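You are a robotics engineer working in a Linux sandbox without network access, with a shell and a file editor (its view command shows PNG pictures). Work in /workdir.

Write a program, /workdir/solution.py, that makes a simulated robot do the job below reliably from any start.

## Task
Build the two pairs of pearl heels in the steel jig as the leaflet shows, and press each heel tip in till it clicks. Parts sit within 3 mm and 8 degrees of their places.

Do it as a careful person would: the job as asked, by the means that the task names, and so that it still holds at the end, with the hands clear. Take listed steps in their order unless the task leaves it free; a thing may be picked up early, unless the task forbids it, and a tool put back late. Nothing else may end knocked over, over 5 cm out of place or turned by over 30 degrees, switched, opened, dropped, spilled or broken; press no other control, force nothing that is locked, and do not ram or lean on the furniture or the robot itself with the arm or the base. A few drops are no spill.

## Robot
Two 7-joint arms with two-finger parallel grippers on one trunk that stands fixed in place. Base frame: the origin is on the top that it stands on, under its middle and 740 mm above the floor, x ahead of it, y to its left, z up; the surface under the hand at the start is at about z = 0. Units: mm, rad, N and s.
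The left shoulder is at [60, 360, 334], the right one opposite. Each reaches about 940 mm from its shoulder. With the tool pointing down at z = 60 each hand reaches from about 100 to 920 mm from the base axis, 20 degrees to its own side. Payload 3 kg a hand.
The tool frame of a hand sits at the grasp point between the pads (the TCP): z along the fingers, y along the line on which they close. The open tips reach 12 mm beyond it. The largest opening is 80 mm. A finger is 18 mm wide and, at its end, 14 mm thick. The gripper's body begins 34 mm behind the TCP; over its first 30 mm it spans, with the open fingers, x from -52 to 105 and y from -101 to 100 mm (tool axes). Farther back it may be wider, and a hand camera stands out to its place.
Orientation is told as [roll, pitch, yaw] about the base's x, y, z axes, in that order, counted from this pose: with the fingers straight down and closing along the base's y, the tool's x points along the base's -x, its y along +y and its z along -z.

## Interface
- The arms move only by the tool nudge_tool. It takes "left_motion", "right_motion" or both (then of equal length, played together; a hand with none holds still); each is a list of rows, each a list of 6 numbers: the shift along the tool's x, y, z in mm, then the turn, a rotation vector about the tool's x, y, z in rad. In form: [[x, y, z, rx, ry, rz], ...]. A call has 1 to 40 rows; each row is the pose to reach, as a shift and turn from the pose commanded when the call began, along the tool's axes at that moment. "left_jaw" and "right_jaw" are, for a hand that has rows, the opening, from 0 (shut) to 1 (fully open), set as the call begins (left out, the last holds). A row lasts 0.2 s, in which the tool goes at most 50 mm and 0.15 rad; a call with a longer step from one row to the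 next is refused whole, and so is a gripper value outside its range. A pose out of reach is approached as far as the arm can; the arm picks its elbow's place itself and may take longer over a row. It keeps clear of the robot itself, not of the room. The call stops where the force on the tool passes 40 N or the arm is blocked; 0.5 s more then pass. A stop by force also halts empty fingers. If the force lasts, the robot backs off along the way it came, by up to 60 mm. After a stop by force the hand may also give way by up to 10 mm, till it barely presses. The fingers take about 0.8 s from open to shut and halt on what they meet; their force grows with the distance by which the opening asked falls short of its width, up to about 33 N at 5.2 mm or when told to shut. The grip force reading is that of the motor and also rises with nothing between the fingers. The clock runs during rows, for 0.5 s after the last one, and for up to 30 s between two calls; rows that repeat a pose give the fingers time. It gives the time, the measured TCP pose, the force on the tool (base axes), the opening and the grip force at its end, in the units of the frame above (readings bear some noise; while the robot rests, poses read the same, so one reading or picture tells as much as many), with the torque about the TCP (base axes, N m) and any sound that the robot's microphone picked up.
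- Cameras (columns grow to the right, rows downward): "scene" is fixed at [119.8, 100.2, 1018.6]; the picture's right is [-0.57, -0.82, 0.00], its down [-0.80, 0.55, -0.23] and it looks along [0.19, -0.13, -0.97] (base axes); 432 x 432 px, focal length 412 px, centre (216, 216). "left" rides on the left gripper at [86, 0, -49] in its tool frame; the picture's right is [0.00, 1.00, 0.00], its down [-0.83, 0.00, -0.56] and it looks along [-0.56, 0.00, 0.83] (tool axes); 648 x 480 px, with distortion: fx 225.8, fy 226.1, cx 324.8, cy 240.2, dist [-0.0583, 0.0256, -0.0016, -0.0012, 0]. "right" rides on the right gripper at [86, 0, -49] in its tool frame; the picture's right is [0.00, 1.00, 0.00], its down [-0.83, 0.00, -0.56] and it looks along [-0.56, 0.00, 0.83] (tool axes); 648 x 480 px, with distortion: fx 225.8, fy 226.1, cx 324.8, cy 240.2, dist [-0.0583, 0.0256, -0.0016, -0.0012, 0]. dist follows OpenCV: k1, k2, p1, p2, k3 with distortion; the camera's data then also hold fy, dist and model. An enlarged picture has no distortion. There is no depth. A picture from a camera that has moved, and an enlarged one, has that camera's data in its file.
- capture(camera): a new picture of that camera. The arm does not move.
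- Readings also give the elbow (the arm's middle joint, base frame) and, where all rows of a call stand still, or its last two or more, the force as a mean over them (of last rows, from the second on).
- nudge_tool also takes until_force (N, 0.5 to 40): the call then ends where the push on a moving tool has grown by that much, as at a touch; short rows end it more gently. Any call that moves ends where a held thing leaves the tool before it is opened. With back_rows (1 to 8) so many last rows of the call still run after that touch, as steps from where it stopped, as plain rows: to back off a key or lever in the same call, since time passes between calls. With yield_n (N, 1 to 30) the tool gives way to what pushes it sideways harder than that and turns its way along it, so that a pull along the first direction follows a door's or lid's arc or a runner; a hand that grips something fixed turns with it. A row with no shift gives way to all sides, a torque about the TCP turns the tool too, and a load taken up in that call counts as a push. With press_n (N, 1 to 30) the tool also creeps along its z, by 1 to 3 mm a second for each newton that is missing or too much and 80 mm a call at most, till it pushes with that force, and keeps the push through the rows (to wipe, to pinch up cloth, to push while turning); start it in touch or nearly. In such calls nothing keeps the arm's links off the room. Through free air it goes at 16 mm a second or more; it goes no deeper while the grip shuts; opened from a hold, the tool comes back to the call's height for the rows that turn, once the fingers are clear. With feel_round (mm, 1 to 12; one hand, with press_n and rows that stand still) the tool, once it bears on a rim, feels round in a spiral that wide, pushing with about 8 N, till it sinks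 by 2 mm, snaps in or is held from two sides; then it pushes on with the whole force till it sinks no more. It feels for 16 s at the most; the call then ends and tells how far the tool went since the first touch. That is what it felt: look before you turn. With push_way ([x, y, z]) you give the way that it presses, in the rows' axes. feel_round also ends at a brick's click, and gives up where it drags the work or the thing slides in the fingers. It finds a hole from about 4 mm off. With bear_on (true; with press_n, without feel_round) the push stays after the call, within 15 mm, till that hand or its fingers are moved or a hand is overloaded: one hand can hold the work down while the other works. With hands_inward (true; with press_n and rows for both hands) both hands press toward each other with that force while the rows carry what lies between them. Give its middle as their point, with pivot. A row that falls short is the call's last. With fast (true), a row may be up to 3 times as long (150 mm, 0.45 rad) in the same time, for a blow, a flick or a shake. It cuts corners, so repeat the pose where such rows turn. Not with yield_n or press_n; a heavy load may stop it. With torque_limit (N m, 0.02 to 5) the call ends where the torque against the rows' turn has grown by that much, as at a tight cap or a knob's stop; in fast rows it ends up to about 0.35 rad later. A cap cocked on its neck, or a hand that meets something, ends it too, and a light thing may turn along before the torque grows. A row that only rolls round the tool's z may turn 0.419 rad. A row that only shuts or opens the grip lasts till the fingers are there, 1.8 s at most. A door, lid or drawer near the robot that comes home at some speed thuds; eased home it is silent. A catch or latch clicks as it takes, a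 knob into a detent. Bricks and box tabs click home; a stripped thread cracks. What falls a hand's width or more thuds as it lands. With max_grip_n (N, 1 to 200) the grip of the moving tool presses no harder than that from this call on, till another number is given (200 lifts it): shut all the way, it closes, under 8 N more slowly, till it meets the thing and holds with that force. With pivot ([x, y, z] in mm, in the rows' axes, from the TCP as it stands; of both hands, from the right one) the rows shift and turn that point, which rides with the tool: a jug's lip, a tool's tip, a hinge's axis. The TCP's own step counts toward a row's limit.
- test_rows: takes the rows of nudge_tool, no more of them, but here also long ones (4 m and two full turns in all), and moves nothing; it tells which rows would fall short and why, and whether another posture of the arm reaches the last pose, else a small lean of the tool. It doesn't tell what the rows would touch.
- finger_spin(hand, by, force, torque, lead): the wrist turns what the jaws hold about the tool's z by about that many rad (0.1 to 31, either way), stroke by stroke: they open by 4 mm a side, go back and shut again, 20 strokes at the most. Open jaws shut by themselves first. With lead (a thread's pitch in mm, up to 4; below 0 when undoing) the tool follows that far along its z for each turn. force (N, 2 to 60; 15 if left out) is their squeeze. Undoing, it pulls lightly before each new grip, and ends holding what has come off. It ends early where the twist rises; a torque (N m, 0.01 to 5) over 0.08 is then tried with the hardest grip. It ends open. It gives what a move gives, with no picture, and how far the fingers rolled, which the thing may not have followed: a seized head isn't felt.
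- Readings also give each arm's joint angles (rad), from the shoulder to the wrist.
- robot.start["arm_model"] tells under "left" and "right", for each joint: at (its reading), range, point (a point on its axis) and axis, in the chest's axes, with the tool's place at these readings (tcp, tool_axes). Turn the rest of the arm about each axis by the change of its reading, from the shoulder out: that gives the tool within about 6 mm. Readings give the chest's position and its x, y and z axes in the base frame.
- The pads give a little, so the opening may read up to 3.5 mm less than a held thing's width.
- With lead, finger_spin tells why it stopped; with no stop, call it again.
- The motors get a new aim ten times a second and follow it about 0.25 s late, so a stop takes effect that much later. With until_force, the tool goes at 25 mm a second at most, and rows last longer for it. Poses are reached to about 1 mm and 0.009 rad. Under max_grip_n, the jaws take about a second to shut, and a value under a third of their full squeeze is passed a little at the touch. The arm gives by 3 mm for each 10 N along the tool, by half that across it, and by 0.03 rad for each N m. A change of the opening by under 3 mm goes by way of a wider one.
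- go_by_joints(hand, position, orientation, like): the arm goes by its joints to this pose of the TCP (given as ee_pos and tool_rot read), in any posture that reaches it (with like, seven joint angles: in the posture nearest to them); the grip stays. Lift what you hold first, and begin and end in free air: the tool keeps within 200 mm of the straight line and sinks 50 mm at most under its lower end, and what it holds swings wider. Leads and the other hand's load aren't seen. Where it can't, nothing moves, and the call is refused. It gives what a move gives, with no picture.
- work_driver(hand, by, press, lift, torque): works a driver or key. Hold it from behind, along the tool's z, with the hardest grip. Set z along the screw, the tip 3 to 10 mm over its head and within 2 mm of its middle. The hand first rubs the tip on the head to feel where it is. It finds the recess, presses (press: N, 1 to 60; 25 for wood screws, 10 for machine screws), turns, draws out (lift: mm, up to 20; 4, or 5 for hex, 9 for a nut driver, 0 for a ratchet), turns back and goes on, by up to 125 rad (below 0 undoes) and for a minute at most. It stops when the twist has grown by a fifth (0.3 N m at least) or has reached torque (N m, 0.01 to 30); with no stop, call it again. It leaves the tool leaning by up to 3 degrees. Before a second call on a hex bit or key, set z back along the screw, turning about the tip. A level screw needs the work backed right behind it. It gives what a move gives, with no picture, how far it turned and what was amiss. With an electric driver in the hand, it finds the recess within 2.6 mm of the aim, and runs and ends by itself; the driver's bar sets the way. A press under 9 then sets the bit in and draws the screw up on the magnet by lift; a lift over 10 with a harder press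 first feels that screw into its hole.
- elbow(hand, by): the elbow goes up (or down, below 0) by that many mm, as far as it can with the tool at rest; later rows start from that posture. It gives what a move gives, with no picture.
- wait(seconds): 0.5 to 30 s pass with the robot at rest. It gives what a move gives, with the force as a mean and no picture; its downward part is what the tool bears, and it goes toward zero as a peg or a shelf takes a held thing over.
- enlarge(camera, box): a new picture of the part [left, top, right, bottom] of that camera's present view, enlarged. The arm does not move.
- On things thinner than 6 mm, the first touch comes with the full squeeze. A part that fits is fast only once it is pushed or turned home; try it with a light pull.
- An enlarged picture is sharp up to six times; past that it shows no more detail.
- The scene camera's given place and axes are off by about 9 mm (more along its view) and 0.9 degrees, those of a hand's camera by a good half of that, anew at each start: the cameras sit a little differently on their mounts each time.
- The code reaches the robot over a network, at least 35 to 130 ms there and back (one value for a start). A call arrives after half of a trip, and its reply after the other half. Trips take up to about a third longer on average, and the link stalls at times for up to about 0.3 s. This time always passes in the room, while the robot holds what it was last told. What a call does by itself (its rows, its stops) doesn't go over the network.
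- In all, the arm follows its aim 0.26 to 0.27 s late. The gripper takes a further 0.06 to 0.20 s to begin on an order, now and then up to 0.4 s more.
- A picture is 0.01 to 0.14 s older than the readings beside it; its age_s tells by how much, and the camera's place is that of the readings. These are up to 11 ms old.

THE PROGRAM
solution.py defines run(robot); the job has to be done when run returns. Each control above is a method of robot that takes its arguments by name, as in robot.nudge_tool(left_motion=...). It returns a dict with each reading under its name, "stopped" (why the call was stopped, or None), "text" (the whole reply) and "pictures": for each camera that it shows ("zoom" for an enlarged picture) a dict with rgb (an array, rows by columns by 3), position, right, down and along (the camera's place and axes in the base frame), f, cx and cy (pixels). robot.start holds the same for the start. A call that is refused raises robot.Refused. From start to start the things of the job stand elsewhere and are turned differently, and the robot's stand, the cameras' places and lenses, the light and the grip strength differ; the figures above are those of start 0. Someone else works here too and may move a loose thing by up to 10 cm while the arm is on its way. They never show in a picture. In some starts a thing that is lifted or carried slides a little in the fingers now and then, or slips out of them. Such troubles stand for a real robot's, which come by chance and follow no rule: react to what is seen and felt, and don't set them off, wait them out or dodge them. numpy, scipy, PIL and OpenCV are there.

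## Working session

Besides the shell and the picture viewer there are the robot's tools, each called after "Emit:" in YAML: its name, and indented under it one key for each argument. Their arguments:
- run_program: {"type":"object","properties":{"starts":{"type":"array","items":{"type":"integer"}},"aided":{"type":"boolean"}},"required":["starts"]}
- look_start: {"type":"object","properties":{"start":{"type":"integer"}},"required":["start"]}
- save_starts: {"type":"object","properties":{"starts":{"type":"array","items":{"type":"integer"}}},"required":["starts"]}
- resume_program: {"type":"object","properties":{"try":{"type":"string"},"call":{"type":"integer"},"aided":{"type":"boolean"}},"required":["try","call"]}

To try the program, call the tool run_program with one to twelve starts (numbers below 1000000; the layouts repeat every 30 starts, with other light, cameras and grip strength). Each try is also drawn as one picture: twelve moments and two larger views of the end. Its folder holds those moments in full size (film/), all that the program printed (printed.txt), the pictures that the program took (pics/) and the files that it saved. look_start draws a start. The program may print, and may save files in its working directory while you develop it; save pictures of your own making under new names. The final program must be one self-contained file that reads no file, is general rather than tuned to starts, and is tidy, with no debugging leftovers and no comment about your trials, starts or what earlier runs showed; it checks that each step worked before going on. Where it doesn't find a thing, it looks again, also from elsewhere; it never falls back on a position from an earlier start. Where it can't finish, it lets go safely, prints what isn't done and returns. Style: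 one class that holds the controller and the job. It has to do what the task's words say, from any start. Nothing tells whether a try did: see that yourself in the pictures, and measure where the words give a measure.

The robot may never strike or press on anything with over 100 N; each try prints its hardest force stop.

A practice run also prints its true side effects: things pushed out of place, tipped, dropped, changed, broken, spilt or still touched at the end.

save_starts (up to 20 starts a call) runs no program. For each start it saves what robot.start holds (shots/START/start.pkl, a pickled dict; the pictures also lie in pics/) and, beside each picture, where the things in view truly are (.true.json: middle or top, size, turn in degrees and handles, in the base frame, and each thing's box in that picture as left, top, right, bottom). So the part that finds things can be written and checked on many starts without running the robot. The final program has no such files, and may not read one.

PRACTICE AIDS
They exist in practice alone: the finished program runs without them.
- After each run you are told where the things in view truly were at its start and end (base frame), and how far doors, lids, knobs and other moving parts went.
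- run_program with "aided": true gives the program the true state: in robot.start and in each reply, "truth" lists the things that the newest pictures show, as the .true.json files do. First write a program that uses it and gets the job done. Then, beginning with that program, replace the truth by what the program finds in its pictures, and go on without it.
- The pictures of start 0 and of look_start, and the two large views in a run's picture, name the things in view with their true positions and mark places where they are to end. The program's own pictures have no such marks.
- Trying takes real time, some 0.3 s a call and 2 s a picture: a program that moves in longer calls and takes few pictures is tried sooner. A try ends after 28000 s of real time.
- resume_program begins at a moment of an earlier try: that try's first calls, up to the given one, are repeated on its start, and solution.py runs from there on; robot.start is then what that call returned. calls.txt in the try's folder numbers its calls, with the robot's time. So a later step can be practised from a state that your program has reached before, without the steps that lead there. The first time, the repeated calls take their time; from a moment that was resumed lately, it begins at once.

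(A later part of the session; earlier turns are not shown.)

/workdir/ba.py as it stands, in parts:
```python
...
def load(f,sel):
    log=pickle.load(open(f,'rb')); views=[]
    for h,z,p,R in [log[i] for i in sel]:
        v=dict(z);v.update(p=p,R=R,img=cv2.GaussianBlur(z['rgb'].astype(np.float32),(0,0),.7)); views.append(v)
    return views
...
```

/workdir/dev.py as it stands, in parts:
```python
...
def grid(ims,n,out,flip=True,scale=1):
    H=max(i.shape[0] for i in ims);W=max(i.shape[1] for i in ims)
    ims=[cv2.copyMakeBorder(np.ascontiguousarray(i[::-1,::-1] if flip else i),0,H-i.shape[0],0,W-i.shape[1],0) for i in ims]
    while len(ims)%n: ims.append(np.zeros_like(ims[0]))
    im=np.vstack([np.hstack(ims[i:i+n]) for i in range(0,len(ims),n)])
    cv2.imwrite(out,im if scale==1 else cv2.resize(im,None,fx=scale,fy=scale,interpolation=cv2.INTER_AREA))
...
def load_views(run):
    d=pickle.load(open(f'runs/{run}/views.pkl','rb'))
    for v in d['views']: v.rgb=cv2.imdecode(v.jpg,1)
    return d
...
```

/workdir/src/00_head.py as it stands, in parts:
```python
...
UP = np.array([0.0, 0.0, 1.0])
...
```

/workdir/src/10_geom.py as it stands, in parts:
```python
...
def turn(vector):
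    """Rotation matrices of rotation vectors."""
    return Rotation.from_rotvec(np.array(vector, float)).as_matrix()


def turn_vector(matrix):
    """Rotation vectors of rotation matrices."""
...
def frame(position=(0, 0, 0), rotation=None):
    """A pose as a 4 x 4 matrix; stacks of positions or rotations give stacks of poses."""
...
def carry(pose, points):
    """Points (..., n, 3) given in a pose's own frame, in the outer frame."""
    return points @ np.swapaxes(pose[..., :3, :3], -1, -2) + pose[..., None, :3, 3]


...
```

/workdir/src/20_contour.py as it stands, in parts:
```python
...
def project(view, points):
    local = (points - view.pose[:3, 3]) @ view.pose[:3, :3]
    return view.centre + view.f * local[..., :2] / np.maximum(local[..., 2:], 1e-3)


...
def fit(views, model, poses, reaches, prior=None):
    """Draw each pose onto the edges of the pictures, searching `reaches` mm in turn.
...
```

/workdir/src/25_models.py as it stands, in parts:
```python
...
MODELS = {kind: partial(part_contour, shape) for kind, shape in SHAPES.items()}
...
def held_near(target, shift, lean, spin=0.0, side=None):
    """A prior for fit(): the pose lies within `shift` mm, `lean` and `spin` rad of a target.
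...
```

```bash
cd /workdir && cat > w/a.py <<'EOF'
from dev import *
np.set_printoptions(precision=1,suppress=True,linewidth=200)
D=pickle.load(open('runs/011_start0/d.pkl','rb')); q0=D[0][3]; p0=D[0][1][:3,3]
for i,(tag,aim,tool,q,t) in enumerate(D):
    if tag=='up' or tag=='step2' or (tag=='step1' and i%2): continue
    print(tag,aim[:3,3]-p0,'err',tool[:3,3]-aim[:3,3],(turn_vector(tool[:3,:3]@aim[:3,:3].T)*1000).round().astype(int),((q-q0)*1000).round().astype(int))
EOF
./py w/a.py
```

```text
step0 [0. 0. 0.] err [ 0.5  0.1 -0.1] [ 0 -2 -2] [0 0 0 0 0 0 0]
step0 [0.4 0.  0. ] err [ 0.8 -0.4 -0.2] [ 0 -2 -2] [ 0  4 -2 -7  0  2 -1]
step0 [0.8 0.  0. ] err [ 0.4 -0.3 -0.1] [ 0 -2 -2] [ 0  4 -2 -7  0  2 -1]
step0 [1.2 0.  0. ] err [ 0.  -0.3 -0.1] [ 0 -2 -2] [ 0  4 -2 -7  0  2 -1]
step0 [1.6 0.  0. ] err [ 1.1 -0.1 -0.3] [ 0 -2 -2] [ 0  5 -2 -8  0  4 -3]
step0 [2. 0. 0.] err [ 0.6 -0.2 -0.2] [ 0 -2 -2] [ 0  5 -2 -8  0  4 -3]
step0 [2.4 0.  0. ] err [ 1.  -0.5 -0.8] [ 1 -1 -2] [  0   9  -2 -15   0   5  -5]
step0 [2.8 0.  0. ] err [ 0.5 -0.5 -0.9] [ 0 -2 -2] [  0   9  -2 -15   0   5  -5]
step0 [3.2 0.  0. ] err [ 0.1 -0.5 -0.9] [ 0 -2 -2] [  0   9  -2 -15   0   5  -5]
step0 [3.6 0.  0. ] err [ 0.5 -1.2 -1.3] [ 1 -1 -2] [  2  14  -4 -22   0   9  -6]
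step0 [4. 0. 0.] err [ 1.1 -0.4  0.2] [-1 -1 -2] [ -1   9  -2 -17   0   7  -6]
step0 [4.4 0.  0. ] err [ 0.4 -0.4 -0.2] [ 0 -2 -2] [  0   9  -2 -17   0   7  -6]
step0 [4. 0. 0.] err [ 0.9 -0.4 -0.2] [ 0 -2 -2] [  0   9  -2 -17   0   7  -6]
step0 [3.6 0.  0. ] err [ 1.3 -0.4 -0.2] [ 0 -2 -2] [  0   9  -2 -17   0   7  -6]
step0 [3.2 0.  0. ] err [1.  0.1 1.1] [ 0 -2 -2] [ -1   4  -2 -10   0   5  -5]
step0 [2.8 0.  0. ] err [1.3 0.1 0.9] [ 0 -2 -2] [ -1   5  -2 -10   0   5  -5]
step0 [2.4 0.  0. ] err [ 0.8 -0.6 -0.5] [ 0 -2 -2] [  2   9  -4 -15   0   5  -5]
step0 [2. 0. 0.] err [ 0.5 -0.1  0.6] [ 0 -2 -2] [ 0  4 -2 -8  0  4 -3]
step0 [1.6 0.  0. ] err [ 0.8 -0.1  0.5] [ 0 -2 -2] [ 0  4 -2 -8  0  4 -3]
step0 [1.2 0.  0. ] err [-0.1 -0.5  0.3] [ 0 -2 -2] [ 2  4 -2 -7  0  4 -1]
step0 [0.8 0.  0. ] err [ 0.3 -0.4  0.2] [ 0 -2 -2] [ 2  4 -2 -7  0  4 -1]
step0 [0.4 0.  0. ] err [ 0.7 -0.4  0.2] [ 0 -2 -2] [ 2  4 -2 -7  0  4 -1]
step0 [0. 0. 0.] err [-0.4 -0.9  0.2] [ 0 -2 -2] [ 4  2 -2 -5  0  2  0]
step0 [-0.4  0.   0. ] err [ 0.3 -0.8  0.3] [ 0 -2 -2] [ 4  2 -2 -5  0  2  0]
step1 [-0.4  0.4  0. ] err [ 0.9 -0.   0. ] [ 0 -2 -2] [ 0  0 -2  0  0  0  0]
step1 [-0.4  1.2  0. ] err [0.5 0.4 0. ] [-1 -1 -2] [-1 -7  0 12  2 -5  0]
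step1 [-0.4  2.   0. ] err [ 0.5 -0.4 -1.1] [ 0 -2 -2] [-1 -5 -2 12  0 -7  0]
step1 [-0.4  2.8  0. ] err [ 1.  -0.3 -0.3] [ 0 -2 -2] [-3 -9 -2 18  2 -9  0]
step1 [-0.4  3.6  0. ] err [ 0.8 -0.3  0.1] [ 0 -2 -2] [ -5 -14   0  25   2 -10   0]
step1 [-0.4  4.4  0. ] err [ 1.4 -0.2  0. ] [ 0 -2 -2] [ -7 -16   0  30   2 -14   0]
step1 [-0.4  4.4  0. ] err [ 1.1 -0.3 -0.5] [ 0 -2 -2] [ -7 -16   0  30   2 -14   0]
step1 [-0.4  3.6  0. ] err [ 1.2  0.5 -0.3] [ 0 -2 -2] [ -7 -16   0  30   2 -14   0]
step1 [-0.4  2.8  0. ] err [ 0.6  0.3 -0.2] [ 0 -2 -2] [ -5 -14  -2  25   2 -12   0]
step1 [-0.4  2.   0. ] err [ 0.8 -0.3 -0.8] [ 0 -2 -2] [-1 -7 -2 14  2 -7  0]
step1 [-0.4  1.2  0. ] err [ 0.9  0.6 -0.7] [ 0 -2 -2] [-1 -7 -2 14  2 -7  0]
step1 [-0.4  0.4  0. ] err [ 0.2 -0.  -0.9] [ 0 -2 -2] [ 2  0 -4  2  2 -2  0]
rest [-0.4  0.   0. ] err [-0.3  0.4 -0.7] [ 0 -2 -2] [ 2 -2 -4  5  2 -3  0]
rest [-0.4  0.   0. ] err [-0.2  0.4 -0.7] [ 0 -2 -2] [ 2 -2 -4  5  2 -3  0]
rest [-0.4  0.   0. ] err [-0.3  0.4 -0.7] [ 0 -2 -2] [ 2 -2 -4  5  2 -3  0]
down1 [ 0.4 -1.4  0. ] err [ 0.8  0.2 -0.4] [4 0 2] [ 21  12 -19 -28 -12  21  -1]
down1 [2.1 0.6 0. ] err [ 0.3  0.4 -0.6] [ 5 -1 -2] [-22   4  28   5 -19  -2 -12]
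down1 [ 1.5 -3.   0. ] err [ 1.1  0.2 -0.1] [ 5  2 -1] [-12   5  17   0 -24 -16   0]
down1 [-2.3  2.2  0. ] err [ 0.4  0.  -1.4] [ 2 -1  0] [-10 -12  14  32 -19 -17  20]
down1 [-3.2 -2.3  0. ] err [ 0.6  0.2 -0.5] [ 2 -1 -1] [-5  9 15 -8 -9  4  2]
down1 [-1.1  3.   0. ] err [ 0.5 -0.  -0.1] [ 6 -2  0] [-21 -14  19  35   0 -21  -3]
down3 [ 0.7 -0.7  0. ] err [ 1.2 -0.2  0.1] [6 0 4] [  9  28   2 -56  -3  51   0]
down3 [-1.5 -0.1  0. ] err [ 0.9 -1.   0.5] [ 6 -4 -2] [ -5   9   8 -14  11  11  -1]
down3 [ 0.  -1.1  0. ] err [ 0.5  0.2 -0.6] [5 1 1] [ 4  4 -4 -5 -2  0  7]
down3 [ 1.9 -1.6  0. ] err [ 0.7  0.1 -0.3] [ 2 -2  5] [  4  -2  -9   4  -7 -16  -3]
down3 [ 1.3 -1.6  0. ] err [ 0.6 -0.3 -0.7] [ 5  3 -1] [  4  -5  -9  12   2 -26   7]
down3 [-2.5 -0.3  0. ] err [ 1.4 -0.6 -1. ] [2 2 5] [-15  -5  22  21 -21 -23  37]
down8 [-1.  -1.8  0. ] err [ 0.8  0.7 -0.1] [ 1 -3  4] [  4  23  12 -40 -23  39  23]
down8 [ 0.6 -1.8  0. ] err [ 1.7 -0.4 -1. ] [ 8 -1 -3] [-10  10  15  -8 -14  -5  18]
down8 [0.4 2.6 0. ] err [ 0.9 -0.1 -0.3] [7 1 3] [-10  16  17 -24  -2  35  -1]
down8 [-0.8  0.7  0. ] err [ 0.4 -0.2 -0.6] [8 1 0] [-17   4  21   2   7   0  -3]
down8 [ 1.1 -0.   0. ] err [ 0.7 -0.1 -0.6] [8 1 0] [ -1  17   8 -31   0  28  -1]
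down8 [1.  1.3 0. ] err [ 0.3 -0.4 -0.4] [ 5 -2 -1] [-10 -16   5  35 -10 -35   0]
down20 [2.2 2.8 0. ] err [ 0.4 -0.5  1.3] [3 0 0] [  4  17   2 -40   0  49 -24]
down20 [ 2.3 -2.1  0. ] err [ 0.3 -0.3 -0.3] [ 4 -1  0] [ -7  16   7 -24  14   7 -24]
down20 [-0.5 -1.6  0. ] err [ 1.  -0.6 -0.1] [8 2 3] [  4  21   0 -40  21  25  -1]
down20 [-0.2 -0.3  0. ] err [ 1.2 -0.7 -0.7] [2 0 4] [-10  -9   8  26 -16 -35   6]
down20 [ 0.3 -2.8  0. ] err [ 1.5  0.2 -0.5] [3 1 5] [  0   2   2   0 -14 -16   4]
down20 [-0.3  2.6  0. ] err [ 0.7  0.3 -0.6] [3 0 0] [  4  10  -2 -22   5  37  14]
```

```bash
cd /workdir && cat > w/a.py <<'EOF'
from dev import *
np.set_printoptions(precision=2,suppress=True,linewidth=200)
d=load_views('010_start0'); V={v.n:v for v in d['views']}; jig=d['jig']
print({h:(m[:3,3]) for h,m in d['mount'].items()})
def sub(lo,hi):
    def c(eye):
        p,a,s,pol,l=MODELS['block'](eye); return p,a,s&(p[...,2]>lo)&(p[...,2]<hi),pol,l
    return c
def tri(ns,P):
  for lo,hi in ((58.9,61),(24,27),(-1,15),(-1,61)):
    out=[]
    for vs in [[n] for n in ns]+[ns]:
        for sl in (.02,10):
            p,_,sh=fit([V[n] for n in vs],sub(lo,hi),P,(1.5,1,.7,.5,.35,.3),held_near(P,(5,5,sl),.0003)); out.append('%s %.2f'%((p[0]-P)[:3,3],sh[0]))
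    print(lo,hi,' | '.join(out))
tri([78,82],frame((313.3,-364.05,9),turn(UP*np.radians(23))))
tri([99],frame((351,91,19.8)))
for n in (90,92,99):
    p,_,sh=fit([V[n]],MODELS['jig'],jig,(1.5,1,.7,.5,.35,.3),held_near(jig,(5,5,.02),.0003)); print(n,(p[0]-jig)[:3,3],sh)
    p,_,sh=fit([V[n]],MODELS['jig'],jig,(1.5,1,.7,.5,.35,.3),held_near(jig,(5,5,5),.0003)); print(n,(p[0]-jig)[:3,3],sh)
for v in d['views']:
    if v.n>100: print(v.n,v.by)
tri([104],frame((181.8,102.7,9),turn(UP*np.radians(86))))
EOF
./py w/a.py
```

```text
{'left': array([ 94.26,  -5.28, -51.13]), 'right': array([ 81.55,   0.84, -43.  ])}
58.9 61 [ 0.41 -0.09  0.  ] 0.74 | [ 0.21 -0.05  0.33] 0.75 | [ 1.35 -0.41  0.  ] 0.69 | [ 0.49 -0.15  0.82] 0.70 | [ 0.4 -0.1 -0. ] 0.48 | [-0.8   0.19  2.  ] 0.70
24 27 [0.21 0.07 0.  ] 0.82 | [0.1  0.08 0.22] 0.83 | [ 0.88 -0.24  0.  ] 0.74 | [ 0.34 -0.11  0.76] 0.84 | [0.21 0.06 0.  ] 0.49 | [-0.53  0.17  1.69] 0.62
-1 15 [-0.25  0.23  0.  ] 0.65 | [-0.65  0.3   1.17] 0.83 | [ 0.21 -0.02  0.  ] 0.61 | [-0.33  0.08  1.16] 0.84 | [ 0.11  0.14 -0.  ] 0.51 | [-0.82  0.25  1.67] 0.62
-1 61 [0.21 0.06 0.  ] 0.54 | [-0.98  0.23  2.19] 0.57 | [ 0.86 -0.26  0.  ] 0.51 | [-0.61  0.16  1.8 ] 0.68 | [0.24 0.01 0.  ] 0.47 | [-0.69  0.17  1.86] 0.59
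58.9 61 [-0.25 -0.05 -0.  ] 0.81 | [ 0.22 -0.42 -0.55] 0.79 | [-0.25 -0.05 -0.  ] 0.81 | [ 0.22 -0.42 -0.55] 0.79
24 27 [-0.32  0.04 -0.  ] 0.87 | [-0.15 -0.1  -0.3 ] 0.89 | [-0.32  0.04 -0.  ] 0.87 | [-0.15 -0.1  -0.3 ] 0.89
-1 15 [-0.57  0.25 -0.  ] 0.56 | [-0.   -0.18 -0.8 ] 0.64 | [-0.57  0.25 -0.  ] 0.56 | [-0.   -0.18 -0.8 ] 0.64
-1 61 [-0.28 -0.    0.  ] 0.61 | [-0.3   0.01  0.02] 0.61 | [-0.28 -0.    0.  ] 0.61 | [-0.3   0.01  0.02] 0.61
90 [ 0.37 -0.68 -0.  ] [0.83]
90 [ 0.38 -0.69 -0.02] [0.84]
92 [ 0.01 -0.58 -0.  ] [0.67]
92 [ 0.03 -0.6  -0.03] [0.68]
99 [-0.12 -0.18 -0.  ] [0.73]
99 [-0.05 -0.26 -0.19] [0.76]
103 scan
104 examine
58.9 61 [ 0.24 -0.31  0.  ] 0.26 | [-0.26  0.04 -1.32] 0.25 | [ 0.24 -0.31  0.  ] 0.26 | [-0.26  0.04 -1.32] 0.25
24 27 [ 0.48  0.76 -0.  ] 0.66 | [ 0.3   0.88 -0.67] 0.67 | [ 0.48  0.76 -0.  ] 0.66 | [ 0.3   0.88 -0.67] 0.67
-1 15 [0.8  0.51 0.  ] 0.60 | [1.   0.38 1.1 ] 0.66 | [0.8  0.51 0.  ] 0.60 | [1.   0.38 1.1 ] 0.66
-1 61 [ 0.47  0.75 -0.  ] 0.55 | [ 0.38  0.81 -0.33] 0.57 | [ 0.47  0.75 -0.  ] 0.55 | [ 0.38  0.81 -0.33] 0.57
```

```bash
cd /workdir && cat > w/a.py <<'EOF'
from dev import *
d=load_views('010_start0'); V={v.n:v for v in d['views']}; jig=d['jig']
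ims=[]
for n in (90,92,99):
    v=V[n]; im=cv2.convertScaleAbs(v.rgb[:,:,::-1],alpha=1.8); im=cv2.resize(im,None,fx=2,fy=2,interpolation=cv2.INTER_CUBIC)
    for x in (95,105,115,125,135):
        for y in range(-140,141,10):
            p=(project(v,carry(jig,np.array([[x,y,9.]])))[0]+.5)*2
            if x==95: cv2.circle(im,tuple(p.astype(int)),2,(0,255,255) if y%50 else (0,0,255),-1)
    ims.append(im[::-1,::-1][{90:200,92:0,99:0}[n]:,:700][:660])
grid(ims,3,'v/a.png',flip=False,scale=.8)
EOF
./py w/a.py; cat /tmp/a.txt
```

```text
1 bL1.7 bL1.4 bL0.9 bL1.8/14 rR2.7 rR4.2/15 pR1.1 pR1.2 pR1.0 pR2.3/29 rR2.3 rL2.9 tL1.9/15 tR2.4 tR1.2 - 36s
2 bL1.9 bR3.6/29 bL1.9 bR3.2/14 rL2.7 rL3.8/14 pL1.1 pR3.9/29 pR1.3/15 pR1.8/15 rL2.6 rR4.5 tR1.7/15 tL2.1 tL1.6/14 - 45s
3 bR2.1 bR2.7/29 bL2.6/14 bR4.2/45 rL2.8 rR4.3 pR1.8/14 - pR1.6/14 pR2.2/29 rL2.6 rL3.3/14 tL1.2 tL1.2 tR3.0/15 tR3.5/45 51s
4 bL2.0 bR3.7/29 bR1.0 bL2.8/14 rL2.6 rL5.2 pL1.2 pL1.8 pL1.6 pL1.2 rL1.7 - tL1.6/15 tL2.2/14 tR2.3 tR2.5/29 43s
5 bL1.0 bL1.1 bL1.8 bR2.6/14 rR1.7 rR1.8 pR0.8 pR1.9/14 pR1.2 NONE[array([100.,  38.,  15.])] rR1.8 rL2.6 tL1.3 tL1.1 tL1.8 - 32s
6 bL1.9 bL2.5/29 bL1.5/15 bR3.2/29 rR2.6 rL2.7 pL1.4/14 pL1.6/14 pL0.6 pL0.7 rL1.6 - tL1.1 tL1.1 tR3.1/14 tR2.6/29 58s
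7 bL1.1 bR2.6/14 bR0.9 bR1.1 rR1.6 rR4.0 pR0.8 pL2.4/15 pL0.8 pL0.9 rL1.6 rL2.0 tL1.7/14 tR2.3 tR2.7/29 - 39s
8 bR1.2 bR1.5/15 bR1.5/14 bR2.6/15 rR1.8 rR3.2 pR1.8/14 pL2.0 pL1.6/14 pR3.1/15 rL2.6 rL3.0/14 tL1.3 tL1.7 tL1.9/14 - 55s
9 bL1.2 bL1.5/15 bL1.0 bL2.8 rL2.0 rL1.8 pL1.5/14 pL1.7 pL0.9 pR1.9 rR1.7 rR2.3 tR0.9 tR1.0 tR1.7/15 - 43s
10 bL0.9 bL1.0 bL0.9 bR2.1 - - pR1.1 pR1.6/14 pR0.8 - - - - - - - 21s
11 bL1.9 bR3.3/14 bR2.4 bR3.7/45 rR3.8/13 rL5.2/14 pL1.7/14 pR2.9/14 pL1.8 pR3.8/14 rR3.5 rR3.5/15 tL2.2 tL1.3 tR3.8/15 - 59s
12 bR1.1 bR2.8/29 bR1.4 bL3.6/14 rL2.0 rL2.6 pR2.4 - pR1.5 - rR2.2 rL2.3 tL1.2 tL1.3/14 tL2.1/14 NONE[array([267., -65.,  18.])] 33s
13 bL1.1 bR1.9 bR0.8 bL2.5/12 rL1.9 rL2.5 pL1.1 pL1.0 pL0.9 pL1.2 rL1.6 rL1.7 tL1.3 tL1.8/14 tR3.5/15 - 40s
14 bL1.9 bL2.2/14 bL1.1 bR2.4 rR1.7 rR2.7 pL2.1 pL1.3 pL1.4 pL2.1/15 rL1.9 rL2.5 tL1.8/14 tR2.4 tL3.3 - 45s
15 bL0.9 bL1.1 bL0.8 bL1.2 rL2.6 rL4.0/14 pL1.0 pL1.7 pL1.7 pL2.3/27 rR4.1 - tR1.5 tR1.9 tR2.1 tL2.5/14 44s
16 bR1.2 bR4.4 bL2.3/14 bR4.4/45 rR2.0 rL4.8/14 pL1.9 pR3.3/29 pR1.0 pR1.4/14 rL2.9 rL4.5/29 tL1.4 tL1.7/14 tL1.8/14 - 41s
```

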